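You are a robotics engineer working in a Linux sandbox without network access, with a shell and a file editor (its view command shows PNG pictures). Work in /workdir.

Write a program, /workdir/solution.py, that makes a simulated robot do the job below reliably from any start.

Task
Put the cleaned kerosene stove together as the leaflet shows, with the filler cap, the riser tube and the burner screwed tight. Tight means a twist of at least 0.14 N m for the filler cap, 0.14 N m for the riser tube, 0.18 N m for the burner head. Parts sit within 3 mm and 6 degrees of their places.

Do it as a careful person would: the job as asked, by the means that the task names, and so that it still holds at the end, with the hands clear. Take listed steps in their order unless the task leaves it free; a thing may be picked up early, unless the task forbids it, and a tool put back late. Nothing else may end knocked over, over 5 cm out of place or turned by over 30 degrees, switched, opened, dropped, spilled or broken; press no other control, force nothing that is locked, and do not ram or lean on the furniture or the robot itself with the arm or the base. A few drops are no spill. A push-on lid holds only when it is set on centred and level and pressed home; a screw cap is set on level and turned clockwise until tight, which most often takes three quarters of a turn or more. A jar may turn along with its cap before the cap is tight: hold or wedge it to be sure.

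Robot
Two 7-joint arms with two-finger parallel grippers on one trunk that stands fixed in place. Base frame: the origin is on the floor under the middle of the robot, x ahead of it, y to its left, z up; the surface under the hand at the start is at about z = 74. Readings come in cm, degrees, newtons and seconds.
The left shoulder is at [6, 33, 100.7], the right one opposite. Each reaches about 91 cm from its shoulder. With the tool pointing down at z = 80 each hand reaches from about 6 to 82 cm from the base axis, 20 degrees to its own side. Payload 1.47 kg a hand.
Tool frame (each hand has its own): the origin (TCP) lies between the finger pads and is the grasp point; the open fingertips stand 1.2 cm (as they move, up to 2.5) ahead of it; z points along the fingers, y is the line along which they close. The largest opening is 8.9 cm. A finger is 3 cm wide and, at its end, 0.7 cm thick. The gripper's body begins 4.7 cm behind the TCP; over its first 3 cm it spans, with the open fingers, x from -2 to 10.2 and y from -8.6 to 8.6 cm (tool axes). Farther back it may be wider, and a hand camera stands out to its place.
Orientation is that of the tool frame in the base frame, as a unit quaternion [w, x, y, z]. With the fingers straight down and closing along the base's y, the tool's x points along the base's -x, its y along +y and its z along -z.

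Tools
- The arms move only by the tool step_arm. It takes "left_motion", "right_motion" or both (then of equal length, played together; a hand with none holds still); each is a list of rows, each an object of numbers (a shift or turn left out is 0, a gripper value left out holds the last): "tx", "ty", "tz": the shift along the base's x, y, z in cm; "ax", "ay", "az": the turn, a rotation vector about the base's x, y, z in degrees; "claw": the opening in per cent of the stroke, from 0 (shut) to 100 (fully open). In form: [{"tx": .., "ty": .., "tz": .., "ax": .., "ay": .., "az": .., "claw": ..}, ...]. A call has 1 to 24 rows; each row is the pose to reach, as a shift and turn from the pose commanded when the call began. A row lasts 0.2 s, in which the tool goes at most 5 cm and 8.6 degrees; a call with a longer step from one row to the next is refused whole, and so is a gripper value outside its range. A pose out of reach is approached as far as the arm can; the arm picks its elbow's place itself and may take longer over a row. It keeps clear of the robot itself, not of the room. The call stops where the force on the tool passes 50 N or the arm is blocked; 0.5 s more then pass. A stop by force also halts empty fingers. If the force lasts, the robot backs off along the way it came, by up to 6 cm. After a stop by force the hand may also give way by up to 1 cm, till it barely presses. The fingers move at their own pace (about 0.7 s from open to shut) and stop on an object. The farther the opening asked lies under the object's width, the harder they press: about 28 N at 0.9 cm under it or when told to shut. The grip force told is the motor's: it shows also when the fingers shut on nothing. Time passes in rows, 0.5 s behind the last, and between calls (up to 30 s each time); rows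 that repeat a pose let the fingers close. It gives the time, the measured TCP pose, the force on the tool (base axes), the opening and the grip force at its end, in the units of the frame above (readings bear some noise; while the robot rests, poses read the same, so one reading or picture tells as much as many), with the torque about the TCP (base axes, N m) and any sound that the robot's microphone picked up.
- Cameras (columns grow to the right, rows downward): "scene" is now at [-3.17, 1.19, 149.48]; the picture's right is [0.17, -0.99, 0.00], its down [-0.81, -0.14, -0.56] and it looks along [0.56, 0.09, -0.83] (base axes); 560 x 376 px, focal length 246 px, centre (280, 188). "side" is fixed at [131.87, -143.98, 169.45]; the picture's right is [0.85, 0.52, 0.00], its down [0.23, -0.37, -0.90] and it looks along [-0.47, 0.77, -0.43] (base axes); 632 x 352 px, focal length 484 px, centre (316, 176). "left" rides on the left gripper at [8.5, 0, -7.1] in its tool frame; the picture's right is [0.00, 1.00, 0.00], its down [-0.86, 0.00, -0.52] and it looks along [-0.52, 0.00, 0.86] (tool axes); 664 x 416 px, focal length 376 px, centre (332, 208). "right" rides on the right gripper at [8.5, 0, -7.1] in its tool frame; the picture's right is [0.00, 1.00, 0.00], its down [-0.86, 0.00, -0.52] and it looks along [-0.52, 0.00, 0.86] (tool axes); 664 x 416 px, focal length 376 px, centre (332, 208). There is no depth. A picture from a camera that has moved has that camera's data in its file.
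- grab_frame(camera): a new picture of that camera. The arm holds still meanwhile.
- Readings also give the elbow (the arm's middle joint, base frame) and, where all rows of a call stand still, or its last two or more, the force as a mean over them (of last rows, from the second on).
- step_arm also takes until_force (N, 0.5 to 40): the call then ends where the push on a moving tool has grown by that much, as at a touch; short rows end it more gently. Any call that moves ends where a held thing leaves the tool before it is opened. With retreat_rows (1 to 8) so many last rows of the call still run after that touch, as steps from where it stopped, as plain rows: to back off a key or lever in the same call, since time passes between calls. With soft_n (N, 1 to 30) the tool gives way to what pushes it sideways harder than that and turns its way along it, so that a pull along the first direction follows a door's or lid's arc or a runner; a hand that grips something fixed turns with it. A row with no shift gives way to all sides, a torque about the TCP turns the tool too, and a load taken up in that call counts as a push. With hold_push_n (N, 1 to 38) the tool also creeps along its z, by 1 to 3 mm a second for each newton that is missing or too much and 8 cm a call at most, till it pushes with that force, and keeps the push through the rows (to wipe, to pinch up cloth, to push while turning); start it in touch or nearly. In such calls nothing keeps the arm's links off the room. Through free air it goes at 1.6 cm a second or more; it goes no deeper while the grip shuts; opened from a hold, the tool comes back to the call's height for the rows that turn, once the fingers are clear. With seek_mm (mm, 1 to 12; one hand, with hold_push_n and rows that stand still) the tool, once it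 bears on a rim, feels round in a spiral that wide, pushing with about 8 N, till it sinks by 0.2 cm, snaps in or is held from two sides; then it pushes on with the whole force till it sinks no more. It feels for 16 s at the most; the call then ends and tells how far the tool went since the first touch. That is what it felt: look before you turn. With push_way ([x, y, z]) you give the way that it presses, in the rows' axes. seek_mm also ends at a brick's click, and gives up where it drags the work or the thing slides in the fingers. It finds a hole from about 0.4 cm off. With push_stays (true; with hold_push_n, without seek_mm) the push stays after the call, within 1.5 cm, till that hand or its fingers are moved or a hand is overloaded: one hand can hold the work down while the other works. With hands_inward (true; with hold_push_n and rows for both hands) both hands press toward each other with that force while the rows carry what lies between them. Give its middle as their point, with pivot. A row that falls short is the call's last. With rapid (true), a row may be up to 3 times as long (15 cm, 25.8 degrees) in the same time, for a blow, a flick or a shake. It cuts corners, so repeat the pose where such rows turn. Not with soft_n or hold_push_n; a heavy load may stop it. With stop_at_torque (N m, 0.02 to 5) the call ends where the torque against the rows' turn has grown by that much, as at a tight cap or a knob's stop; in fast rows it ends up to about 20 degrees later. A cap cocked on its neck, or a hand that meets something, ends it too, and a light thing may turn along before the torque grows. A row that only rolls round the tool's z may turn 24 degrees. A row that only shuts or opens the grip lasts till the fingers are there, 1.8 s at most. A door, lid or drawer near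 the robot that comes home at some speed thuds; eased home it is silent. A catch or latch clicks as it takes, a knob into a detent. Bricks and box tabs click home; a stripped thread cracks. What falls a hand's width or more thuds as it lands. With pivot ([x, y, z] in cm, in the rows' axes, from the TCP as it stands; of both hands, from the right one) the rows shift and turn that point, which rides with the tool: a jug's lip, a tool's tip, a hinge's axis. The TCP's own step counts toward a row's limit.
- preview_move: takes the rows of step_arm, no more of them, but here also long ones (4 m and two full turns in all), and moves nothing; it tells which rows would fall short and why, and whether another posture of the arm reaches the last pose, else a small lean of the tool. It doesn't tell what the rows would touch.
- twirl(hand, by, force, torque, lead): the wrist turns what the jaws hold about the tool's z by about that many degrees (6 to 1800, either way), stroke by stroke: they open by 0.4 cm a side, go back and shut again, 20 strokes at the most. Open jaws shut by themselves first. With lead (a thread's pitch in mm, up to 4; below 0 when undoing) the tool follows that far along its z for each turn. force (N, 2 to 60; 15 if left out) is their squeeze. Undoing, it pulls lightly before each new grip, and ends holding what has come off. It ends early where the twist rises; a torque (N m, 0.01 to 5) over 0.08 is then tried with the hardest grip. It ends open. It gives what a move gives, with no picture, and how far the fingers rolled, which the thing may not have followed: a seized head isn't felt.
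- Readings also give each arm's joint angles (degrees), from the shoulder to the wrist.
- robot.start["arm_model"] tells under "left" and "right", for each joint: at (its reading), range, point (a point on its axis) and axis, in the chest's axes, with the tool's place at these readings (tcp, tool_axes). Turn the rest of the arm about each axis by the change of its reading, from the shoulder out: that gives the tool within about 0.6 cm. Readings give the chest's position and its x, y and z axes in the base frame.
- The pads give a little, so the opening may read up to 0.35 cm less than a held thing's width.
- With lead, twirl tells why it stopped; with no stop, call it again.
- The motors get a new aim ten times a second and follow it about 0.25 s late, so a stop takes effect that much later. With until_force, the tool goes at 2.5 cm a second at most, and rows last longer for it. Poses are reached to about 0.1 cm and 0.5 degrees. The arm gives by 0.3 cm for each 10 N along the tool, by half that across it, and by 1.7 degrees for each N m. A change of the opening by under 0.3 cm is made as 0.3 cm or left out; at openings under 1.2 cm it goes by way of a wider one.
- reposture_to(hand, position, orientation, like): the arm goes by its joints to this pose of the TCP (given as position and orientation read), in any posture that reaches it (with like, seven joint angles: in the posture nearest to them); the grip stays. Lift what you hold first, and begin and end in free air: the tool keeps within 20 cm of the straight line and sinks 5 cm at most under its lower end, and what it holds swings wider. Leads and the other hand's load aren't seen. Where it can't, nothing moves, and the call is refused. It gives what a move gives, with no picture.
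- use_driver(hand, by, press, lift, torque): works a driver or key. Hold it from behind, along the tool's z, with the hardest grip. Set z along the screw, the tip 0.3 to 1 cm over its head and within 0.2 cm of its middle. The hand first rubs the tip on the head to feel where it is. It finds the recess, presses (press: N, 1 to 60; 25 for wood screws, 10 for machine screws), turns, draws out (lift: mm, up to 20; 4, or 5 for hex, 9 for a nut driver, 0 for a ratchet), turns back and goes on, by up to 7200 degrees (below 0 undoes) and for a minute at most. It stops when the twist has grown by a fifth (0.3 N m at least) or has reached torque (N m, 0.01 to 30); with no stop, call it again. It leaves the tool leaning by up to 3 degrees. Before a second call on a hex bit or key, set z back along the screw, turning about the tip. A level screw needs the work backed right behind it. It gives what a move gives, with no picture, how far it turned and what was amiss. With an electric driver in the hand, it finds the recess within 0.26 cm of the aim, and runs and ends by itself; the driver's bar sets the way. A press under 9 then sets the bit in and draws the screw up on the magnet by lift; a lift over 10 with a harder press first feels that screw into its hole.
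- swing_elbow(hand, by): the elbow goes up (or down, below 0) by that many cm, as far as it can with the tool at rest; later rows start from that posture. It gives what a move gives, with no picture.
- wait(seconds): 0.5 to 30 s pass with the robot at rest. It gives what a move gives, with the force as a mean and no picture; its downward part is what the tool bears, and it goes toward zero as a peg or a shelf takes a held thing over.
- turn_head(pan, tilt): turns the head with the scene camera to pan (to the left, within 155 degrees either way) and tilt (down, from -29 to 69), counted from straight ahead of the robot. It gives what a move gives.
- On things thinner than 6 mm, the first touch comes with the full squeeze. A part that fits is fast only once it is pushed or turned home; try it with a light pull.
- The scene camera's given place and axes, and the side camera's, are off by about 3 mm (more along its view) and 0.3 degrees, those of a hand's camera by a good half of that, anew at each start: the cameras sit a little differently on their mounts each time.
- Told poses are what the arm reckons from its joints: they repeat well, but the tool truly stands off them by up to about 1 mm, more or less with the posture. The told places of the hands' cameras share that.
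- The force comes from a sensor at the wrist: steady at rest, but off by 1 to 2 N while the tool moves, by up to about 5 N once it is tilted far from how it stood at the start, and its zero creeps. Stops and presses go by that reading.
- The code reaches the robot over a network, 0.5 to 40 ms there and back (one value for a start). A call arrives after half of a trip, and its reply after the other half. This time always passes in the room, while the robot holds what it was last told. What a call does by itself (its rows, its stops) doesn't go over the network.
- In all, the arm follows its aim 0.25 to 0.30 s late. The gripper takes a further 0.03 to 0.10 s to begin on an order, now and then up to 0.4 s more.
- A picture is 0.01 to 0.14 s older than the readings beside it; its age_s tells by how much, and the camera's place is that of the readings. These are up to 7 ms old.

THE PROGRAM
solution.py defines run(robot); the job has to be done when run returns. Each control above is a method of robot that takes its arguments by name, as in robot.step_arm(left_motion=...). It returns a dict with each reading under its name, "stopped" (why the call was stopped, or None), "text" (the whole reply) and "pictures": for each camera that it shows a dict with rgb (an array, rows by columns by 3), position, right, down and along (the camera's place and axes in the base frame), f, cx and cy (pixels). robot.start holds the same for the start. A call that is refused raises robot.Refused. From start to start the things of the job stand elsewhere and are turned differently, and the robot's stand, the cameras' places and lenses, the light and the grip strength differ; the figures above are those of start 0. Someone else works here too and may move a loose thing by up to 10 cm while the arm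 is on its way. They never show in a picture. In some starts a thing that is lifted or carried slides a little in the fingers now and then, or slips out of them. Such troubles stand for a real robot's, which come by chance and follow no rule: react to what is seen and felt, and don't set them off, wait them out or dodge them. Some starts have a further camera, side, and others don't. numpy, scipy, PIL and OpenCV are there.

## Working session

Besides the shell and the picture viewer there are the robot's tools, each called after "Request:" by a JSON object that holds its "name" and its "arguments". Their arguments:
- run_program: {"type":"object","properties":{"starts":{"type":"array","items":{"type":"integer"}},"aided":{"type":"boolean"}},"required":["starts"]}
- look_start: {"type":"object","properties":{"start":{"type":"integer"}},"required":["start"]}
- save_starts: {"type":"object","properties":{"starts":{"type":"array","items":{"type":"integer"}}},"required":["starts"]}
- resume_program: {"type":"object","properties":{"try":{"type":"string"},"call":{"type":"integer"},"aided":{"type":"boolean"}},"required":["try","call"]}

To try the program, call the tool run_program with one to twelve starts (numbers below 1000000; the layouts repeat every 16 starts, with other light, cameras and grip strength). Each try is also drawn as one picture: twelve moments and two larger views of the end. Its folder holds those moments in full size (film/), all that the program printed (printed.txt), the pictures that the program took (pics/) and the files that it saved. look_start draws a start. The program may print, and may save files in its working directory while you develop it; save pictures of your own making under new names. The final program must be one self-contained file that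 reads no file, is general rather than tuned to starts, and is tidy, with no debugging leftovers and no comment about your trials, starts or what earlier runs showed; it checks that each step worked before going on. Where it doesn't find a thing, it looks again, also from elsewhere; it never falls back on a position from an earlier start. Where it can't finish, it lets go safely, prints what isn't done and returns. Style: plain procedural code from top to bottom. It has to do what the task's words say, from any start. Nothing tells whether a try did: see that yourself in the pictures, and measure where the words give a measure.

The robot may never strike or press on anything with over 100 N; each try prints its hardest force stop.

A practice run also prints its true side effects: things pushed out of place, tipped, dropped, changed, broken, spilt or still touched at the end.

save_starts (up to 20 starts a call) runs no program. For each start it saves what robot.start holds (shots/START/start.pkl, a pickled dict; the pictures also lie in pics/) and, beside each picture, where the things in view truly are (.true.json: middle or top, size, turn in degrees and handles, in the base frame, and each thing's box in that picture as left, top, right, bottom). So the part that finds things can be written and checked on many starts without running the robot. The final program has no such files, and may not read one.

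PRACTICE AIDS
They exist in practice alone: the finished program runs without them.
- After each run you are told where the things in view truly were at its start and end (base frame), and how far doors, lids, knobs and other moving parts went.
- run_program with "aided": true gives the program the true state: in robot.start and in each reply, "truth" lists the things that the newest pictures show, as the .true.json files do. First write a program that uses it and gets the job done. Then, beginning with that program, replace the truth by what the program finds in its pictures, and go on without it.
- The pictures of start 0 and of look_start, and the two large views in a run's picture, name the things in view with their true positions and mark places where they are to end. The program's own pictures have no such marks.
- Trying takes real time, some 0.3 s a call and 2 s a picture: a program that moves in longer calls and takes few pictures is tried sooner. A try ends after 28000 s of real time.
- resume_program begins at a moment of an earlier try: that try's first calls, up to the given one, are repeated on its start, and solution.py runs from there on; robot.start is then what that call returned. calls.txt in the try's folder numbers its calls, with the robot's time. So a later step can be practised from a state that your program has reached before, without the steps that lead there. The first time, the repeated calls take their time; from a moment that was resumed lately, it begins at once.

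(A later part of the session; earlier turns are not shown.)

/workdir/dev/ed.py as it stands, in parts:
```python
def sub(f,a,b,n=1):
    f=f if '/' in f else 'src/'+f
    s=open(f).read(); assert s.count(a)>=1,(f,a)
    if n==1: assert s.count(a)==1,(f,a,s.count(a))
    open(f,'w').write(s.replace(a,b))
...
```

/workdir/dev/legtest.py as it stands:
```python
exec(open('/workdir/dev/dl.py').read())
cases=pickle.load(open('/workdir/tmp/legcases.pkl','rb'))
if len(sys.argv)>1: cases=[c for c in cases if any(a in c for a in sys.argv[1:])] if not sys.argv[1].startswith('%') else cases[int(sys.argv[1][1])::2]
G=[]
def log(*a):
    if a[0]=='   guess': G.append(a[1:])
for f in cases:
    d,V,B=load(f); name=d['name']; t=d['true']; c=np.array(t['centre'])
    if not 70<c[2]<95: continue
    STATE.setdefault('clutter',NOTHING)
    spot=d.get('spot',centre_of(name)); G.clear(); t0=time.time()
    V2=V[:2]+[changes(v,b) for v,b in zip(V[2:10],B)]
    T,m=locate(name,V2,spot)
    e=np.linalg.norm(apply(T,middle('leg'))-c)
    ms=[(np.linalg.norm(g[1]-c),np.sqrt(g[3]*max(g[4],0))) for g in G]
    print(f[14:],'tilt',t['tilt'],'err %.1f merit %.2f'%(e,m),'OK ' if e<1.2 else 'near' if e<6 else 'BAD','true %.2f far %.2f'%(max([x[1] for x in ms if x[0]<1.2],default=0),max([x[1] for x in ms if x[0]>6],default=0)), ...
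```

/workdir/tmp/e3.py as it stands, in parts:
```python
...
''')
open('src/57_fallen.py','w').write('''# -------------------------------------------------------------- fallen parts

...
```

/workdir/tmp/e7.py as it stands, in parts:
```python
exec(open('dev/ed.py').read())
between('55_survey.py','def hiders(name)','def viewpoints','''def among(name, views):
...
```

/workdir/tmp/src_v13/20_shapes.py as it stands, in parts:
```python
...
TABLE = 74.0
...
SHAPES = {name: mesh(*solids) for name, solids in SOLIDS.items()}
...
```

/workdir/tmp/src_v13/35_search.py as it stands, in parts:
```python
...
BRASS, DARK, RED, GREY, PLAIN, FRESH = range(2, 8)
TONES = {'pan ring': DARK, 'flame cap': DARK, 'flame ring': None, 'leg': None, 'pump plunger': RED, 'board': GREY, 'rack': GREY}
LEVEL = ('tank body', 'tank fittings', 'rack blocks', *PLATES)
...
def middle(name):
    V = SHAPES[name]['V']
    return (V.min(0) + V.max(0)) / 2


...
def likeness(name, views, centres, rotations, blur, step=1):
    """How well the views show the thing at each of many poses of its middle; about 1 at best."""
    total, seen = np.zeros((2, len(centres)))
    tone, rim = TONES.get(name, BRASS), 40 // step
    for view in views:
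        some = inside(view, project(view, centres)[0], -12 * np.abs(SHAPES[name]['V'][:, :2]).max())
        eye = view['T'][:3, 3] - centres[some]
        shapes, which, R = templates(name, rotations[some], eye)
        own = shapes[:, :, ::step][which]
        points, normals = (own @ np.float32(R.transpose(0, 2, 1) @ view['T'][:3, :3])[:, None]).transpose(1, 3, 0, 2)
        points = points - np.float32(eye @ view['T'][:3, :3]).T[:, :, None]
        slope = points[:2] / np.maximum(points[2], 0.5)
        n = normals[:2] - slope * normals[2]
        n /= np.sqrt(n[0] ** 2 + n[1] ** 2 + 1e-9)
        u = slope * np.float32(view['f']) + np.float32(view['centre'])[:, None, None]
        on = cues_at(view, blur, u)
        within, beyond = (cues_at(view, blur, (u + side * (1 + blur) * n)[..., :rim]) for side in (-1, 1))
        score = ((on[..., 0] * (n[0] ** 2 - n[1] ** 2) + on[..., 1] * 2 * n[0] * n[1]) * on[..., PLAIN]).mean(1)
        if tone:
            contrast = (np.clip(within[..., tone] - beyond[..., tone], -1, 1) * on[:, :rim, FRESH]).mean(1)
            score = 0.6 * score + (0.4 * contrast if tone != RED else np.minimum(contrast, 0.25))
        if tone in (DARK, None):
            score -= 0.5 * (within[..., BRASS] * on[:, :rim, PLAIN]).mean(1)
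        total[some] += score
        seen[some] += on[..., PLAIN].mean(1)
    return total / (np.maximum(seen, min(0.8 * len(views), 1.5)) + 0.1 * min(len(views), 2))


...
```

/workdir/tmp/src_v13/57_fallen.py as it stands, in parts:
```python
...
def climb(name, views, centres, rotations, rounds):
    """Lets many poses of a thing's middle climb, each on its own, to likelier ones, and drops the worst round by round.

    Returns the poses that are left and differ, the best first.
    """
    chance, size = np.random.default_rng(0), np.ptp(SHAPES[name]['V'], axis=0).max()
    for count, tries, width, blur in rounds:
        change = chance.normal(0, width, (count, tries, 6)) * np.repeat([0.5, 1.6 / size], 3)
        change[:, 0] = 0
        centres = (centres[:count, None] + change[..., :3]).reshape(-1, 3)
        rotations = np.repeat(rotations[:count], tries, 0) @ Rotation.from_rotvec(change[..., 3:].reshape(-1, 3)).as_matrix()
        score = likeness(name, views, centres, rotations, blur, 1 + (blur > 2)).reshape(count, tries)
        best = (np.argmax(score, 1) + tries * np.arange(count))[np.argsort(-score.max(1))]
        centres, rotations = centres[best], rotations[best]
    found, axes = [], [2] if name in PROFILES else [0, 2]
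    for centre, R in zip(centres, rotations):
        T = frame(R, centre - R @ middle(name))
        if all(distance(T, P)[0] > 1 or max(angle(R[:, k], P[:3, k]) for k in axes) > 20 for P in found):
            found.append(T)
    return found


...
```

```bash
cd /workdir && export OMP_NUM_THREADS=1 && python3 - <<'E'
exec(open('dev/ed.py').read())
sub('src/35_search.py',"""        if tone:
            contrast = (np.clip(within[..., tone] - beyond[..., tone], -1, 1) * on[:, :rim, FRESH]).mean(1)
            score = 0.6 * score + (0.4 * contrast if tone != RED else np.minimum(contrast, 0.25))
        if tone in (DARK, None):
""","""        if tone:
            contrast = (np.clip(within[..., tone] - beyond[..., tone], -1, 1) * on[:, :rim, FRESH]).mean(1)
        if name == 'leg':   # bright steel, which may be lighter or darker than what lies on both its sides
            score = 0.7 * score + 0.4 * np.abs(contrast)
            within[..., BRASS] *= np.clip(2 * within[..., GREY], 0, 1)
        elif tone:
            score = 0.6 * score + (0.4 * contrast if tone != RED else np.minimum(contrast, 0.25))
        if tone in (DARK, None):
""")
sub('src/35_search.py',"'leg': None,","'leg': DARK,")
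sub('src/57_fallen.py',"""        score = likeness(name, views, centres, rotations, blur, 1 + (blur > 2)).reshape(count, tries)
""","""        if name == 'leg':
            centres[:, 2] = np.maximum(centres[:, 2], TABLE - 0.3 - ((SHAPES[name]['V'] - middle(name)) @ rotations[:, 2].T).min(0))
        score = likeness(name, views, centres, rotations, blur, 1 + (blur > 2)).reshape(count, tries)
""")
E
timeout 570 python3 dev/legtest.py 039_ ; cat tmp/leg_base.txt
```

```text
039_start1/drop0793.pkl tilt 78 err 0.2 merit 0.45 OK  true 0.43 far 0.00 54s
039_start1/drop0846.pkl tilt 78 err 0.1 merit 0.58 OK  true 0.55 far 0.00 48s
039_start1/drop0946.pkl tilt 90 err 0.4 merit 0.51 OK  true 0.48 far 0.00 52s
039_start14/drop1166.pkl tilt 90 err 0.2 merit 0.80 OK  true 0.76 far 0.00 49s
039_start14/drop1212.pkl tilt 86 err 0.1 merit 0.80 OK  true 0.77 far 0.00 53s
039_start196/drop0904.pkl tilt 85 err 0.2 merit 0.59 OK  true 0.59 far 0.00 53s
039_start2/drop0849.pkl tilt 87 err 0.3 merit 0.57 OK  true 0.57 far 0.00 50s
039_start8/drop0874.pkl tilt 105 err 0.2 merit 0.38 OK  true 0.38 far 0.23 48s
039_start9/drop0842.pkl tilt 88 err 0.2 merit 0.64 OK  true 0.64 far 0.00 50s
027_start48/drop0599.pkl tilt 90 err 0.2 merit 0.63 OK  true 0.61 far 0.00 47s
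027_start48/drop0664.pkl tilt 86 err 0.1 merit 0.67 OK  true 0.64 far 0.00 50s
027_start48/drop0795.pkl tilt 90 err 0.1 merit 0.63 OK  true 0.60 far 0.57 48s
027_start52/drop1318.pkl tilt 90 err 0.2 merit 0.78 OK  true 0.75 far 0.00 47s
027_start53/drop0520.pkl tilt 78 err 2.5 merit 0.43 near true 0.00 far 0.38 47s
027_start53/drop0597.pkl tilt 90 err 17.5 merit 0.42 BAD true 0.00 far 0.39 49s
027_start56/drop0542.pkl tilt 107 err 0.1 merit 0.43 OK  true 0.43 far 0.25 49s
027_start56/drop0660.pkl tilt 78 err 0.2 merit 0.63 OK  true 0.60 far 0.00 47s
027_start61/drop0706.pkl tilt 86 err 0.1 merit 0.57 OK  true 0.54 far 0.23 46s
030_start48/drop0073.pkl tilt 78 err 0.1 merit 0.70 OK  true 0.67 far 0.00 49s
030_start48/drop0147.pkl tilt 73 err 0.1 merit 0.57 OK  true 0.57 far 0.00 48s
030_start48/drop0245.pkl tilt 99 err 3.0 merit 0.47 near true 0.00 far 0.00 46s
```

```bash
cd /workdir && export OMP_NUM_THREADS=1 && (python3 dev/legtest.py 027_ 030_ 032_ > tmp/leg_new.txt 2>&1 &); grep -n -E "DROP|LOCATED|locate |TROUBLE|FAILED|push |seen|CHECK|checkpoint" runs/039_start2/log.txt | cut -c1-170 | grep -A32 "DROP flame cap" | head -60; cat src/50_travel.py
```

```text
974:DROP flame cap hover [47.95  9.68 95.67]
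976:TROUBLE the flame cap slipped out of the fingers
982:LOCATED flame cap True [47.96  9.66 91.35] 1 true [([48.0, 9.7, 91.4], 0, 0.1)]
987:  seen flame cap 0.5 [47.97  9.71 91.31] tilt 2.3 
990:push left [50.32 12.79 94.03] [-0.71 -0.14 -0.69] [-3.  -5.2  0. ]
1044:  locate 10 [45.   5.3 91.4] 0.34
1062:  locate 12 [45.   5.3 91.4] 0.36
1063:LOCATED flame cap True [44.97  5.34 91.38] 5 true [([44.9, 5.3, 91.4], 0, 0.1)]
1068:  seen flame cap 0.59 [44.98  5.3  91.37] tilt 4.1 
1086:  seen tank 0.07 [48.05  9.72 79.48] tilt 0.0 167.3
1091:  seen tank 0.42 [45.05  5.32 79.5 ] tilt 0.0 165.5
1098:  seen tank 0.47 [45.    5.25 79.43] tilt 0.1 165.8
1104:== checkpoint put flame cap call 801 t 1752.0 11:17:29
1110:  seen tank 0.47 [45.    5.32 79.49] tilt 0.0 165.7
1111:CHECK flame cap 0.61 [ 0.02  0.04 -0.14] 1.4
1112:== checkpoint done flame cap call 806 t 1757.7 11:17:40
1117:  seen first leg 0.61 [48.5  30.93 84.44] tilt 1.3 95.8
1131:DROP first leg carry [41.59 23.17 99.42]
1134:TROUBLE the first leg slipped out of the fingers
1176:  locate 10 [40.3 30.  77. ] 0.47
1195:  locate 12 [40.2 29.8 76.9] 0.48
1196:LOCATED first leg True [40.25 29.84 76.89] 87 true [([40.2, 29.8, 76.7], 87, 0.2)]
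1201:  seen first leg 0.65 [40.24 29.76 76.79] tilt 87.6 146.5
1203:TROUBLE there is no way to take the first leg
1208:  seen first leg 0.63 [40.26 29.77 76.77] tilt 87.9 128.3
1229:  seen tank 0.52 [45.07  5.3  79.5 ] tilt 0.0 165.8
1237:== checkpoint put first leg call 883 t 1954.2 11:24:46
1244:  seen tank 0.46 [45.02  5.32 79.43] tilt 0.0 165.7
1245:CHECK first leg 0.68 [-0.05 -0.    0.  ] 1.2
1246:== checkpoint done first leg call 889 t 1962.2 11:25:00
1251:  seen second leg 0.65 [43.   30.26 84.39] tilt 1.6 96.3
1273:  seen tank 0.44 [45.09  5.31 79.47] tilt 0.0 165.6
1279:== checkpoint put second leg call 913 t 2008.5 11:26:26
# -------------------------------------------------------------------- travel

NOTHING = np.array([[500.0, 0, 0]])
PARKED = {'left': pointing_down(-90, (24, 52, 112)), 'right': pointing_down(90, (24, -52, 112))}
SWEEPS = np.array([0.5, 0.5, 0.4, 0.4, 0.2, 0.2, 0.1])   # how far a degree of each joint counts
MARGINS = np.array([0.1, 0.1, 0.15, 0.15, 0.4, 0.4, 0.8, 0.8, 0.8, 1.2])


def hand_points(T, opening):
    boxes = [np.mgrid[tuple(slice(a, b, 1j * (2 + (b - a) // 1.5)) for a, b in zip(*corners))] for corners in hand_boxes(opening)]
    return apply(T, np.vstack([grid.reshape(3, -1).T for grid in boxes]))


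def arm_points(hand, q, opening):
    """Points on the hand and the arm for the joint angles q."""
    T, _, joints = forward(hand, q)
    line = np.vstack([np.linspace(joints[a], joints[b], n) for a, b, n in ((1, 3, 7), (3, 4, 10), (4, 6, 4))] +
                     [np.linspace(joints[1], joints[1] - 25 * Z, 6)])
    ball = [6 * unit(d) for d in np.mgrid[-1:2, -1:2, -1:2].reshape(3, -1).T]
    return np.r_[hand_points(T, opening), (line[:, None] + ball).reshape(-1, 3)]


def things(*but):
    """Points on all that is on the table, but for the named things."""
    but = [*but, *(STATE[hand]['load'] for hand in HANDS)]
    return np.vstack([STATE['clutter']] + [apply(T, POINTS[kind(name)]) for name, T in POSES.items() if name not in but])


def obstacles(hand):
    """Points on what the hand must keep clear of: the things, the other arm and its load."""
    beside, name = other(hand), STATE[other(hand)]['load']
    load = apply(tool(beside) @ STATE[beside]['grip'], POINTS[kind(name)]) if name else NOTHING
    return np.r_[things(), arm_points(beside, reading(beside, 'joint angles'), gap(beside)), load]


def surroundings(hand, *but):
    """A search tree of what the hand must keep clear of once the other one is parked, but for the named things."""
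    return cKDTree(np.r_[things(*but), arm_points(other(hand), posture(other(hand), PARKED[other(hand)]), STROKE)])


def clearance(T, opening, points):
    """How far the hand at T is from the points and the table, beyond a margin for each of its parts."""
    boxes = hand_boxes(opening)
    own = apply(np.linalg.inv(T), points)
    own = own[(np.abs(own - [0, 0, -12]) < [14, 13, 19]).all(1), None]
    apart = np.maximum(boxes[:, 0] - own, own - boxes[:, 1]).max(2).min(0, initial=4)
    above = T[2, 3] + np.minimum(boxes[:, 0] * T[2, :3], boxes[:, 1] * T[2, :3]).sum(1) - TABLE
    return (np.minimum(apart, above) - MARGINS).min()


def arm_clearance(hand, q, tree):
    """How far the forearm and the wrist are from the things, the table and the other shoulder's column."""
    T, _, joints = forward(hand, q)
    forearm = np.r_[np.linspace(joints[3], joints[4], 8), np.linspace(joints[4], joints[6], 3)]
    away = np.r_[forearm, apply(T, np.outer([0, -10, -20, -28], Z))] - SHOULDERS[other(hand)]
    column = np.linalg.norm(away - np.clip(away[:, 2:], -25, 9) * Z, axis=1).min()
    return min(tree.query(forearm, distance_upper_bound=20)[0].min() - 7, forearm[:, 2].min() - TABLE - 7, column - 20)


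def mishaps(hand, T):
    """How often the hand has failed to get to a pose like T."""
    return sum(distance(T, P)[0] < 6.5 and distance(T, P)[1] < 20 for P in STATE[hand]['missed'])


def slack(name):
    """How far a part may slide in the fingers."""
    return 4.0 if name in LEGS else 1.0


def room_at(hand, T, opening, tree, sliding=False):
    """The clearance of the hand and its load, if asked also after a slide."""
    room, name = clearance(T, opening, tree.data), STATE[hand]['load']
    if name:
        points = apply(T @ STATE[hand]['grip'], POINTS[kind(name)][::4])
        points = np.r_[points, points - slack(name) * Z] if sliding else points
        room = min(room, tree.query(points, distance_upper_bound=4)[0].min(), points[:, 2].min() - TABLE)
    return room


def ease(hand, T, openings, tree):
    """How well the hand can work at T, with room around and above it and the wrist far from its stops.

    None if it cannot.
    """
    if angle(T[:3, 2], -Z) > 82:
        return None
    room = min(clearance(T, opening, tree.data) for opening in openings)
    q = posture(hand, T) if room > 0 else None
    arm_room = 0 if q is None else arm_clearance(hand, q, tree)
    if arm_room < 1:
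        return None
    back = T @ shift(0, 0, -5)
    if posture(hand, back) is None or min(clearance(shift(0, 0, up) @ back, max(openings), tree.data) for up in (0, 5, 12)) < 0.9:
        return None
    rolled, stretched = (q[6] / 220) ** 4, (np.linalg.norm(T[:3, 3] - SHOULDERS[hand]) / 110) ** 4
    folded, straight_wrist = (max(q[3] - 155, 0) / 25) ** 2, max(30 - abs(q[5]), 0) / 60
    leaning, cramped = (angle(T[:3, 2], -Z) / 120) ** 2, max(3 - arm_room, 0) / 4
    return min(room, 0.3) - rolled - stretched - folded - straight_wrist - leaning - cramped - 0.5 * mishaps(hand, T)


def room_between(hand, a, b, tree):
    """The least clearance of the arm, the hand and its load on the way between two postures; it gives up under 0.8.

    A way that swings wide or low, or tips the load about, has none, because the robot would not take it.
    """
    steps = np.linspace(0, 1, int(np.abs(b - a) @ SWEEPS) + 2)
    A, B = forward(hand, a)[0], forward(hand, b)[0]
    line, least = np.linspace(A[:3, 3], B[:3, 3], 30), 9
    for share in np.concatenate([steps[k::4] for k in (2, 0, 1, 3)]):
        q = a + share * (b - a)
        T = forward(hand, q)[0]
        if np.linalg.norm(line - T[:3, 3], axis=1).min() > 18 or T[2, 3] < line[:, 2].min() - 4:
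            return 0
        if STATE[hand]['load'] and angle(A[2, :3], T[2, :3]) + angle(T[2, :3], B[2, :3]) > angle(A[2, :3], B[2, :3]) + 35:
            return 0
        least = min(least, room_at(hand, T, gap(hand), tree, True), arm_clearance(hand, q, tree))
        if least < 0.8:
            break
    return least


def exits(hand, T, opening, tree, q=None):
    """Poses straight above T, and from a tight spot also aslant, as far as there is room and reach.

    Each comes with its posture, which follows on from q if that is given.
    """
    found, room = [], room_at(hand, T, opening, tree)
    aslant = [-T[:3, 2]] + [unit(rot(Z, a) @ X + 0.5 * Z) for a in range(0, 360, 60)]
    for way, lengths in [(Z, (0, 3, 6, 10, 15, 21, 28, 36))] + [(way, (1.5, 3, 5, 8)) for way in aslant]:
        for length in lengths:
            P = shift(length * way) @ T
            there = posture(hand, P) if q is None else inverse(hand, P, q, 0, 0) if length else q
            if there is None or room_at(hand, P, opening, tree) < min(room, 0.5) - 0.2:
                break
            found.append((P, there))
        if way is Z and room >= 0.8 and len(found) >= 3 and arm_clearance(hand, found[0][1], tree) > 1.5:
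            break
    return found


def detours(hand, A, B):
    """Lists of (pose, posture) to pass between A and B: none, one aside, or two with the fingers down to unwind the wrist."""
    halfway, across = between(A, B, 0.5), unit(np.cross(B[:3, 3] - A[:3, 3], Z))
    poses = [shift(across * aside + Z * up) @ P for P in ([halfway, upright(halfway)] if halfway[2, 2] > -0.95 else [halfway])
             for aside in (0, 10, -10, 20, -20) for up in (4, 12, 20, 28)]
    found = [[]] + [[(P, q)] for P in poses for q in [posture(hand, P)] if q is not None]
    for up in (8, 18) if STATE[hand]['load'] and max(A[2, 2], B[2, 2]) > -0.95 else ():
        ends = ([shift(0, 0, up) @ upright(T) @ turn(Z, roll) for roll in (0, 50, -50)] for T in (A, B))
        firsts, seconds = ([(P, q) for P in some for q in [posture(hand, P)] if q is not None] for some in ends)
        found += [[first, second] for first in firsts for second in seconds]
    return found


def roundabout(hand, rises, falls, tree):
    """A way from one of the rises to one of the falls, through postures picked at random in free air; None if there is none."""
    chance, stops = np.random.default_rng(), rises + falls
    for R in Rotation.random(600, random_state=chance).as_matrix():
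        P = frame(R, chance.uniform([22, -30, 98], [60, 30, 122]) + Y * SHOULDERS[hand] / 2)
        q = posture(hand, P) if R[2, 2] < -0.2 and room_at(hand, P, gap(hand), tree, True) > 2.2 else None
        if q is not None and q[3] < 155:
            stops.append((P, q))
    angles = np.array([q for _, q in stops])
    lengths, free = (np.abs(angles[:, None] - angles) @ SWEEPS + 5) ** 1.3, set()
    for _ in range(300):
        totals, before, _ = dijkstra(lengths, indices=range(len(rises)), min_only=True, return_predecessors=True)
        way = [len(rises) + np.argmin(totals[len(rises):][:len(falls)])]
        while before[way[0]] >= 0:
            way.insert(0, before[way[0]])
        for i, j in zip(way, way[1:]):
            if (i, j) not in free and room_between(hand, angles[i], angles[j], tree) < 1.2:
                lengths[i, j] = np.inf
                break
            free.add((i, j))
        else:
            return [stops[k] for k in way] if len(way) > 1 else None
    return None


def clear_ways(hand, T, opening, tree, lowest):
    """Yields ways to T that go up, across, perhaps by a detour, and down, as lists of (pose, posture).

    They begin and end at the two lowest heights or above, as far as the arm reaches.
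    """
    start = tool(hand)
    ends = exits(hand, start, gap(hand), tree, reading(hand, 'joint angles')), exits(hand, T, opening, tree)
    rises, falls = ([end for end in some if end[0][2, 3] > z - 0.5] or some[-1:] for some, z in zip(ends, lowest))
    ways = [[a, *detour, b] for detour in detours(hand, start, T) for a in rises for b in falls]
    lengths = [np.linalg.norm(np.diff([start[:3, 3], *(P[:3, 3] for P, _ in way), T[:3, 3]], axis=0), axis=1).sum() + 6 * len(way)
               for way in ways]
    rooms, narrow = {}, []
    for k in np.argsort(lengths):
        while narrow and lengths[k] > lengths[narrow[0]] + 30:
            yield ways[narrow.pop(0)]
        room = 9
        for a, b in zip(ways[k], ways[k][1:]):
            if room >= 0.8 and (id(a), id(b)) not in rooms:
                rooms[id(a), id(b)] = room_between(hand, a[1], b[1], tree)
            room = min(room, rooms.get((id(a), id(b)), 0))
        if room >= 2:
            yield ways[k]
        elif room >= 0.8:
            narrow.append(k)
    yield from (ways[k] for k in narrow)
    yield roundabout(hand, rises, falls, tree) if falls else None


def jump(hand, T, q, splits=3):
    """Takes the arm by its joints to T, in shorter stages if the robot refuses. Returns whether it got there."""
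    told = np.linalg.inv(STATE[hand]['bias']) @ T
    try:
        call('reposture_to', hand=hand, position=told[:3, 3].tolist(), like=q.tolist(),
             orientation=np.roll(Rotation.from_matrix(told[:3, :3]).as_quat(), 1).tolist())
    except STATE['robot'].Refused:
        halfway = (reading(hand, 'joint angles') + q) / 2
        return splits > 0 and jump(hand, forward(hand, halfway)[0], halfway, splits - 1) and jump(hand, T, q, splits - 1)
    STATE[hand]['sent'] = told
    return distance(tool(hand), T)[0] < 1


def glide(hand, T, tree):
    """Takes the tool straight to T, if there is room and reach and it need not turn far. Returns whether it got there."""
    start = tool(hand)
    room = min(room_at(hand, between(start, T, share), gap(hand), tree, True) for share in np.linspace(0, 1, 40))
    if room < 0.8 or distance(start, T)[1] > 50:
        return False
    way = [row(T[:3, 3] - start[:3, 3], rotvec(T[:3, :3] @ start[:3, :3].T))]
    return 'fall short' not in STATE['robot'].preview_move(**{hand + '_motion': way})['text'] and not move(hand, T)


def go(hand, T, opening=None):
    """Takes the tool to T over or round what is in the way, and sets the opening before it comes down."""
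    tree, heights = cKDTree(obstacles(hand)), np.array([tool(hand)[2, 3], T[2, 3]])
    for higher, skipped in (((0, 0), 0), ((3, 3), 0), ((6, 6), 0), ((10, 10), 0), ((10, 15), 3), ((0, 0), 6), ((0, 0), 20)):
        way = next(islice(clear_ways(hand, T, opening or gap(hand), tree, heights + higher), skipped, None), None)
        if way is None:
            ways_out = exits(hand, tool(hand), gap(hand), tree, reading(hand, 'joint angles'))
            move(hand, max(ways_out, key=lambda out: min(room_at(hand, out[0], gap(hand), tree), arm_clearance(hand, out[1], tree)))[0])
            continue
        if distance(tool(hand), way[0][0])[0] > 0.3:
            move(hand, way[0][0])
        if all(jump(hand, P, q) or glide(hand, P, tree) for P, q in way[1:]):
            if opening and abs(opening - gap(hand)) > 0.15:
                set_gap(hand, opening)
            if distance(tool(hand), T)[0] < 0.3 or not move(hand, T):
                return
            break
    STATE[hand]['missed'].append(T)
    raise Trouble('the %s hand did not get through' % hand)


def park(hand):
    if distance(tool(hand), PARKED[hand])[0] > 3:
        go(hand, PARKED[hand])


def engage(hand):
    """Makes room for the hand by putting the other one aside."""
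    park(other(hand))
    STATE['engaged'] = hand
```

```bash
cd /workdir && cat src/40_arms.py src/00_head.py; grep -n -E "DROP|LOCATED|locate |TROUBLE|FAILED|push |seen|CHECK|checkpoint" runs/039_start14/log.txt | cut -c1-170 | grep -B12 -A22 "place of the pump" | head -80
```

```text
# ---------------------------------------------------------------------- arms

HANDS = ('left', 'right')
CAMERA_AXES = Rotation.from_matrix(np.array([[0, 1, 0], [-0.8563, 0, -0.5165], [-0.5165, 0, 0.8563]]).T).as_matrix()
SHOULDERS = {'left': np.array([6, 33, 100.7]), 'right': np.array([6, -33, 100.7])}
STROKE = 8.89


def other(hand):
    return HANDS[1 - HANDS.index(hand)]


class Trouble(Exception):
    """A step did not work out; the message says which."""


def call(control, **arguments):
    """Works one of the robot's controls and checks that the hands still hold their loads."""
    STATE['now'] = getattr(STATE['robot'], control)(**arguments)
    for hand in HANDS:
        name = STATE[hand]['load']
        if name and gap(hand) < STATE[hand]['held at'] - min(0.45, 0.6 * STATE[hand]['held at']):
            STATE[hand]['load'] = None
            STATE['fallen'][name] = [POSES[name]], tool(hand) @ STATE[hand]['grip']
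            STATE['lost'].add(name)
            raise Trouble('the %s slipped out of the fingers' % name)
    return STATE['now']


def reading(hand, what):
    return np.array(STATE['now'][hand + '_' + what], float)


def gap(hand):
    return float(reading(hand, 'finger_gap'))


def told_pose(hand):
    return frame(Rotation.from_quat(np.roll(reading(hand, 'orientation'), -1)).as_matrix(), reading(hand, 'position'))


def tool(hand):
    """The tool's pose, in the same reckoning as the hand's last picture."""
    return STATE[hand]['bias'] @ told_pose(hand)


def pointing_down(azimuth, p=(0, 0, 0)):
    """The tool pose with the fingers straight down and the camera toward the azimuth."""
    return frame(rot(Z, azimuth) @ rot(X, 180), p)


def upright(T):
    """The tool pose swung so that the fingers point straight down."""
    return frame(swing(T[:3, 2], -Z) @ T[:3, :3], T[:3, 3])


def forward(hand, q):
    """The tool's pose, the joints' axes and points on them, for the joint angles q."""
    model = STATE['robot'].start['arm_model'][hand]
    R, t = np.eye(3), np.array(STATE['robot'].start['chest position'])
    axes, points = np.array(model['axis']), np.array(model['point'])
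    for i, change in enumerate(np.radians(q - np.array(model['at']))):
        after = R @ cv2.Rodrigues(axes[i] * change)[0]
        at = R @ points[i] + t
        R, t = after, at - after @ points[i]
        axes[i], points[i] = R @ axes[i], at
    return frame(R @ np.array(model['tool_axes']).T, R @ model['tcp'] + t), axes, points


def limits(hand):
    return np.array(STATE['robot'].start['arm_model'][hand]['range']).T


def inverse(hand, T, q, relax=25, spare=4):
    """Joint angles near q that reach T, eased toward a plain posture; None if there are none."""
    low, high = limits(hand)
    q = np.array(q, float)
    for i in range(relax + 12):
        now, axes, points = forward(hand, q)
        error = np.r_[(T[:3, 3] - now[:3, 3]) / 30, cv2.Rodrigues(T[:3, :3] @ now[:3, :3].T)[0].ravel()]
        if i >= relax and np.linalg.norm(error) < 2e-3:
            return q if (q > low + spare).all() and (q < high - spare).all() else None
        J = np.r_[np.cross(axes, now[:3, 3] - points).T / 30, axes.T]
        solve = J.T @ np.linalg.inv(J @ J.T + 1e-3 * np.eye(6))
        step = solve @ error
        if i < relax:
            pull = np.maximum(low + 30 - q, 0) - np.maximum(q - high + 30, 0) - q * [0, 0, 0.3, 0, 0.05, 0, 0]
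            step += (np.eye(7) - solve @ J) @ np.radians(pull)
        q += np.degrees(step * min(1, 0.5 / (np.abs(step).max() + 1e-9)))
        if i < relax:
            q[4::2] = (q[4::2] + 180) % 360 - 180
    return None


def posture(hand, T):
    """Plain elbow-up joint angles for the tool pose T, or None."""
    side = 1 if hand == 'right' else -1
    wrist = apply(T, [0, 0, -24]) - SHOULDERS[hand]
    if np.linalg.norm(wrist) > 80:
        return None
    toward = heading(wrist)
    roll = (side * (toward - heading(upright(T)[:3, 0])) + 180) % 360 - 180
    q = inverse(hand, T, [side * toward, -10, 0, 120, 0, 70, roll])
    if q is None or abs(q[4]) < 115:
        return q
    flipped = inverse(hand, T, [*q[:4], q[4] - 180 * np.sign(q[4]), -q[5], q[6] - 180 * np.sign(q[6])])
    return q if flipped is None else flipped


def between(A, B, share):
    R = Rotation.from_rotvec(rotvec(B[:3, :3] @ A[:3, :3].T) * share, degrees=True).as_matrix()
    return frame(R @ A[:3, :3], A[:3, 3] + share * (B[:3, 3] - A[:3, 3]))


def distance(A, B):
    """The shift and the turn from one pose to another."""
    return np.linalg.norm(A[:3, 3] - B[:3, 3]), np.linalg.norm(rotvec(B[:3, :3] @ A[:3, :3].T))


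def row(way=(0, 0, 0), spin=(0, 0, 0), opening=None):
    values = dict(zip(('tx', 'ty', 'tz', 'ax', 'ay', 'az'), map(float, np.r_[way, spin])))
    if opening is not None:
        values['claw'] = float(np.clip(100 * opening / STROKE, 0, 100))
    return values


def ordered(hand):
    """The pose that the next rows count from: the one that the tool was last sent to, if it is there."""
    off, turned = distance(STATE[hand]['sent'], told_pose(hand))
    return STATE[hand]['sent'] if off < 0.15 and turned < 0.6 else told_pose(hand)


def play(hand, rows, **options):
    start, last = ordered(hand), list(rows[-1].values())
    reply = call('step_arm', **{hand + '_motion': rows}, **options)
    end = frame(cv2.Rodrigues(np.radians(last[3:6]))[0] @ start[:3, :3], start[:3, 3] + last[:3])
    STATE[hand]['sent'] = told_pose(hand) if reply['stopped'] else end
    return reply


def move(hand, T, pace=2.5, opening=None, **options):
    """Moves the tool straight to T at pace cm a row. Returns why it did not get there, or None."""
    start = STATE[hand]['bias'] @ ordered(hand)
    way, spin = T[:3, 3] - start[:3, 3], rotvec(T[:3, :3] @ start[:3, :3].T)
    count = int(max(1, np.linalg.norm(way) / pace + 0.99, np.linalg.norm(spin) / 7 + 0.99))
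    shares = np.r_[0, np.arange(1, count + 1) / count, 1]
    if pace > 1 and count > 1:
        shares = np.r_[0, np.arange(0.4, count) / count, 1, 1]
    for k in range(0, len(shares) - 1, 24):
        reply = play(hand, [row(way * s, spin * s, opening) for s in shares[k + 1:k + 25] - shares[k]], **options)
        if reply['stopped']:
            return reply['stopped']
    return 'it fell short' if distance(tool(hand), T)[0] > 1 else None


def set_gap(hand, opening):
    play(hand, [row(opening=opening)] * 2)

"""Puts the kerosene stove together in the order of its leaflet.

The hand cameras are calibrated on the fingers. Every part is found by fitting
its shape to the edges in their pictures: before it is taken, in the fingers,
and again where it has been put.
"""
from collections import Counter
from itertools import islice

import cv2
import numpy as np
from scipy import ndimage
from scipy.sparse.csgraph import dijkstra
from scipy.spatial import Delaunay, cKDTree
from scipy.spatial.transform import Rotation


STATE = {}   # the robot, its last reply, and what is known about each hand
POSES = {}   # where each thing was last seen
315:DROP pump plunger carry [ 40.66  25.4  101.05]
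318:TROUBLE the pump plunger slipped out of the fingers
357:  locate 10 [55.8 12.1 75. ] 0.59
374:  locate 12 [55.7 12.1 75.1] 0.58
375:LOCATED pump plunger True [55.75 12.09 75.11] 88 true [([55.8, 11.9, 75.1], 88, 0.2)]
381:  seen pump plunger 0.49 [55.77 12.09 75.12] tilt 88.0 
401:  seen tank 0.07 [35.53 14.18 79.41] tilt 0.0 -87.8
406:  seen tank 0.55 [35.47 14.16 79.36] tilt 0.0 -87.7
415:  seen tank 0.07 [35.47 14.16 79.36] tilt 0.0 -87.7
420:  seen tank 0.58 [35.5  14.15 79.34] tilt 0.0 -87.7
429:  seen tank 0.19 [35.5  14.15 79.34] tilt 0.0 -87.7
434:  seen tank 0.56 [35.5  14.16 79.35] tilt 0.0 -87.7
435:TROUBLE the place of the pump plunger was not found
444:  seen tank 0.2 [35.5  14.16 79.35] tilt 0.0 -87.7
449:  seen tank 0.58 [35.5  14.15 79.35] tilt 0.0 -87.7
458:  seen tank 0.09 [35.5  14.15 79.35] tilt 0.0 -87.7
463:  seen tank 0.55 [35.51 14.12 79.35] tilt 0.0 -87.7
472:  seen tank 0.1 [35.51 14.12 79.35] tilt 0.0 -87.7
477:  seen tank 0.58 [35.48 14.16 79.34] tilt 0.0 -87.7
478:TROUBLE the place of the pump plunger was not found
491:  seen pump plunger 0.54 [56.11 11.93 75.09] tilt 84.0 
519:  seen tank 0.16 [35.48 14.16 79.34] tilt 0.0 -87.7
524:  seen tank 0.67 [35.62 14.02 79.33] tilt 0.0 -87.8
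537:  seen tank 0.06 [35.62 14.02 79.33] tilt 0.0 -87.8
542:  seen tank 0.71 [35.64 14.03 79.35] tilt 0.0 -87.8
557:  seen tank 0.21 [35.64 14.03 79.35] tilt 0.0 -87.8
562:  seen tank 0.71 [35.6  14.03 79.3 ] tilt 0.0 -87.8
563:TROUBLE the place of the pump plunger was not found
579:  seen tank 0.19 [35.6  14.03 79.3 ] tilt 0.0 -87.8
584:  seen tank 0.71 [35.61 14.03 79.31] tilt 0.0 -87.8
598:  seen tank 0.18 [35.61 14.03 79.31] tilt 0.0 -87.8
603:  seen tank 0.71 [35.61 14.06 79.33] tilt 0.0 -87.8
620:  seen tank 0.15 [35.61 14.06 79.33] tilt 0.0 -87.8
625:  seen tank 0.71 [35.63 14.04 79.33] tilt 0.0 -87.8
626:TROUBLE the place of the pump plunger was not found
646:  seen tank 0.15 [35.63 14.04 79.33] tilt 0.0 -87.8
651:  seen tank 0.7 [35.63 14.05 79.37] tilt 0.0 -87.8
667:  seen tank 0.72 [35.61 14.   79.27] tilt 0.0 -88.0
675:== checkpoint put pump plunger call 474 t 1278.2 11:06:33
681:  seen tank 0.65 [35.63 14.04 79.43] tilt 0.0 -87.7
682:CHECK pump plunger 0.63 [0.02 0.02 0.  ] 0.1
683:== checkpoint done pump plunger call 479 t 1285.4 11:06:44
688:  seen riser tube 0.7 [ 30.41 -28.32  75.63] tilt 126.2 
711:  seen riser tube 0.72 [56.31  3.32 75.41] tilt 89.5 
735:  seen tank 0.28 [35.53 14.1  79.49] tilt 0.0 -88.1
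741:== checkpoint put riser tube call 523 t 1387.3 11:09:36
746:  seen tank 0.43 [35.69 14.2  79.35] tilt 0.0 -88.1
758:  seen tank 0.54 [35.54 14.   79.41] tilt 0.0 -88.3
759:CHECK riser tube 0.61 [-0.01 -0.01  0.48] 0.2
820:  seen tank 0.5 [35.39 14.16 79.41] tilt 0.0 -88.3
821:CHECK riser tube 0.51 [0.03 0.03 0.02] 0.3
822:== checkpoint done riser tube call 589 t 1498.4 11:15:17
827:  seen spirit cup 0.58 [ 25.17 -15.08  75.46] tilt 0.4 
829:push right [ 25.09 -15.13  77.72] [-0.02 -0.01 -1.  ] [4.   6.93 0.  ]
873:  locate 10 [28.3 -8.8 75.4] 0.63
883:  locate 12 [28.3 -8.8 75.4] 0.65
884:LOCATED spirit cup True [28.31 -8.84 75.38] 1 true [([28.3, -8.9, 75.4], 0, 0.1)]
```

```bash
cd /workdir && export OMP_NUM_THREADS=1 && sed -n 382,416p runs/039_start14/log.txt | cut -c1-170; sed -n 508,520p runs/039_start14/log.txt | cut -c1-170; sed -n 652,668p runs/039_start14/log.txt | cut -c1-170; cat dev/show.py
```

```text
plan left 0.28 2.38 4.4 tilt 2 lean 90 False
262 repo l  p[57.89 13.49 82.47] f[-0.1  0.1  0. ] m[-0.02  0.    0.  ] g8.83/0 
263 step l  p[57.88 13.48 82.46] f[-0.2  0.   0.2] m[ 0.   -0.02  0.  ] g5.35/0 
264 look left
  last look 0.61 [-0.01 -0.08 -0.06] 0.8
265 step l  p[57.92 13.58 80.94] f[ 0.3 -0.1  0.1] m[0.01 0.06 0.  ] g4.37/0 
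266 step l {'until_force': 4} p[57.99 13.62 77.41] f[0.  0.1 0.1] m[-0.01  0.    0.  ] g4.37/0 
267 step l  p[57.99 13.62 77.42] f[-0.1 -0.3  0.4] m[ 0.05 -0.01  0.  ] g2.35/25 
took pump plunger True 2.35 2.38 [-0.01 -0.09  0.01]
268 step l  p[58.   13.58 83.43] f[0.  0.1 0. ] m[-0.01  0.02 -0.01] g2.35/25 
269 step l  p[ 58.    13.59 104.4 ] f[ 0.6  0.4 -0.2] m[-0.07  0.09 -0.01] g2.35/25 
270 repo l  p[29.2   4.94 93.88] f[ 3.6 -0.9  0.1] m[ 0.09  0.26 -0.12] g2.35/25 
271 step l  p[29.17  4.9  90.92] f[ 2.8 -0.9  0.2] m[ 0.11  0.24 -0.08] g2.35/25 
272 look left
in hand 0.57 [-0.06 -0.    0.06] [-0.01 -0.78 -0.85]
273 repo l  p[33.53  6.27 95.92] f[ 0.3  0.5 -0.7] m[-0.08  0.06 -0.01] g2.35/25 
274 repo l  p[37.98  7.76 93.01] f[ 1.4 -1.  -3. ] m[-0.17  0.21 -0.21] g2.35/26 
275 look left
in hand 0.57 [-0.04 -0.01  0.03] [ 0.03 -0.11 -0.1 ]
  seen tank 0.07 [35.53 14.18 79.41] tilt 0.0 -87.8
276 repo l  p[ 35.76   7.43 102.28] f[ 0.3 -0.2 -0.8] m[ 0.02  0.05 -0.02] g2.35/25 
277 look left
278 repo l  p[ 42.28  14.2  102.16] f[ 0.3  0.2 -0.5] m[-0.03  0.06  0.  ] g2.35/26 
279 look left
  seen tank 0.55 [35.47 14.16 79.36] tilt 0.0 -87.7
280 repo l  p[29.25  4.87 93.9 ] f[ 3.5 -1.   0. ] m[ 0.11  0.26 -0.12] g2.35/25 
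281 step l  p[29.18  4.87 90.92] f[ 3.7 -0.8  0.2] m[ 0.1   0.29 -0.15] g2.35/25 
282 look left
in hand 0.58 [-0.01  0.    0.01] [-0.04 -0.02 -0.07]
283 repo l  p[33.55  6.29 95.97] f[-0.5  0.8 -0.2] m[-0.11 -0.05  0.  ] g2.35/25 
284 repo l  p[37.99  7.72 93.01] f[ 1.3 -1.3 -2.1] m[-0.05  0.18 -0.22] g2.35/25 
285 look left
in hand 0.57 [-0.01 -0.01  0.  ] [-0.01  0.04  0.02]
  seen tank 0.07 [35.47 14.16 79.36] tilt 0.0 -87.7
286 repo l  p[ 35.58   7.49 102.18] f[ 0.5 -0.2 -0.6] m[ 0.03  0.09 -0.02] g2.35/25 
354 repo r  p[27.53  2.26 90.32] f[0.  1.6 1.1] m[-0.05  0.2  -0.25] g2.35/26 
355 step r  p[28.24  3.42 89.59] f[-0.1  2.1  0.8] m[-0.08  0.14 -0.32] g2.35/25 
356 look right
in hand 0.67 [-0.02  0.    0.09] [-0.03 -2.56  0.31]
357 step r  p[31.79 -2.84 93.12] f[-0.1  1.6  0.5] m[-0.07  0.1  -0.25] g2.35/25 
358 repo r  p[29.87 12.57 98.22] f[0.1 1.5 0.7] m[-0.19  0.12 -0.2 ] g2.35/25 
359 repo r  p[ 43.71  13.17 111.95] f[-0.5  1.5  0.5] m[-0.15  0.04 -0.17] g2.35/25 
360 repo r  p[ 41.04   2.34 117.79] f[0.1 1.6 0.3] m[-0.1   0.04 -0.13] g2.35/25 
361 repo r  p[35.82  7.96 92.93] f[-0.2  0.8 -0.3] m[-0.03 -0.04  0.03] g2.35/26 
362 look right
in hand 0.6 [-0.01  0.    0.  ] [-0.03  0.05  0.11]
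  seen tank 0.16 [35.48 14.16 79.34] tilt 0.0 -87.7
363 repo r  p[ 41.39  11.04 102.46] f[ 0.   0.7 -0.3] m[-0.11  0.   -0.01] g2.35/25 
458 step r  p[ 41.23  17.56 105.27] f[-0.4  0.6  0.1] m[-0.1  -0.04  0.  ] g2.35/25 
459 repo r  p[ 46.29 -19.69 101.21] f[-0.5  1.2 -0.1] m[ 0.01 -0.06  0.04] g2.35/25 
   REFUSED reposture_to it found no way there; nothing moved
      from [ 49.  18.  -1. 108. -54. 109. -11.] to [  87.   13.    3.  137.  -72.   87. -171.] [29.1  0.4 90.7] [ 0.95 -0.23 -0.2 ] every row is in reach
460 repo r  p[40.21 -7.77 96.34] f[0.  1.8 0.4] m[ 0.02  0.05 -0.19] g2.35/25 
461 repo r  p[29.12  0.39 90.68] f[-0.2  2.1  1.2] m[-0.04  0.21 -0.31] g2.35/25 
462 step r  p[25.51  6.57 87.15] f[0.  1.8 1. ] m[-0.05  0.18 -0.28] g2.35/26 
463 look right
in hand 0.64 [ 0.03 -0.   -0.02] [ 0.01  0.18 -0.08]
464 step r  p[29.09  0.31 90.72] f[-0.1  1.9  0.6] m[-0.06  0.11 -0.29] g2.35/26 
465 repo r  p[ 44.49  -5.93 105.23] f[-0.1  1.7  0.2] m[-0.04  0.02 -0.16] g2.35/25 
466 repo r  p[ 46.96   1.32 107.45] f[0.1 1.  0.3] m[-0.02  0.01 -0.07] g2.35/26 
467 repo r  p[36.04  7.77 93.26] f[-0.3  1.2 -0.2] m[-0.08 -0.05  0.04] g2.35/25 
468 look right
in hand 0.61 [-0.02  0.01  0.01] [0.   0.13 0.08]
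  seen tank 0.72 [35.61 14.   79.27] tilt 0.0 -88.0
469 repo r  p[36.15  0.96 95.01] f[-0.4  1.   0. ] m[-0.04 -0.07  0.06] g2.35/25 
exec(open('/workdir/dev/data.py').read())
run=glob.glob('/workdir/runs/'+sys.argv[1]+'*')[0]; ims=[];lab=[]
for a in sys.argv[2:]:
    k,*rest=a.split(':'); v,poses,load=pickle.load(open(f'{run}/v{int(k):03d}.pkl','rb'))
    v['rgb']=cv2.imdecode(v['rgb'],1).astype(np.float32); fing=[(finger_shape(v['gap']),v['tool']),(knuckle_shape(v['gap']),v['tool'])]
    items=[(SHAPES[kind(n)],T) for n,T in poses.items() if inside(v,project(v,apply(T,POINTS[kind(n)]))[0]).any()]
    v['hiders']=fing; v['fresh']=np.ones_like(v['rgb'][...,0]); v['mutual']=True
    if rest and rest[0]=='raw': items=[]; rest=rest[1:]
    if rest:
        c=np.array(eval(rest[0]),float); ims.append(overlay(v,items,c=c[:2],half=(c[2],c[2]*.75),scale=520/2/c[2],spacing=4))
    else: ims.append(overlay(v,items,c=np.array([332,208.]),half=(277,208),scale=520/2/277,spacing=5))
    lab.append(k)
sheet(ims,3,'/workdir/tmp/a.png',lab)
```

```bash
cd /workdir && export OMP_NUM_THREADS=1 && cat tmp/leg_base.txt | tail -n +13; echo; cat tmp/leg_new.txt; pgrep -af legtest; python3 dev/show.py 039_start14 272 275 356 362 463 468
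```

```text
030_start50/drop0075.pkl tilt 94 err 0.2 merit 0.60 OK  true 0.57 far 0.00 50s
030_start50/drop0139.pkl tilt 79 err 0.2 merit 0.67 OK  true 0.64 far 0.00 49s
030_start50/drop0195.pkl tilt 90 err 0.1 merit 0.65 OK  true 0.62 far 0.00 49s
030_start50/drop0325.pkl tilt 96 err 0.1 merit 0.56 OK  true 0.56 far 0.44 49s
030_start52/drop0132.pkl tilt 87 err 1.0 merit 0.44 OK  true 0.43 far 0.00 47s
030_start52/drop0248.pkl tilt 78 err 0.2 merit 0.57 OK  true 0.53 far 0.34 47s
030_start53/drop0077.pkl tilt 90 err 0.1 merit 0.51 OK  true 0.51 far 0.00 50s

027_start48/drop0599.pkl tilt 90 err 0.2 merit 0.61 OK  true 0.58 far 0.00 47s
027_start48/drop0664.pkl tilt 86 err 0.1 merit 0.75 OK  true 0.72 far 0.00 52s
027_start48/drop0795.pkl tilt 90 err 0.1 merit 0.69 OK  true 0.66 far 0.00 53s
```

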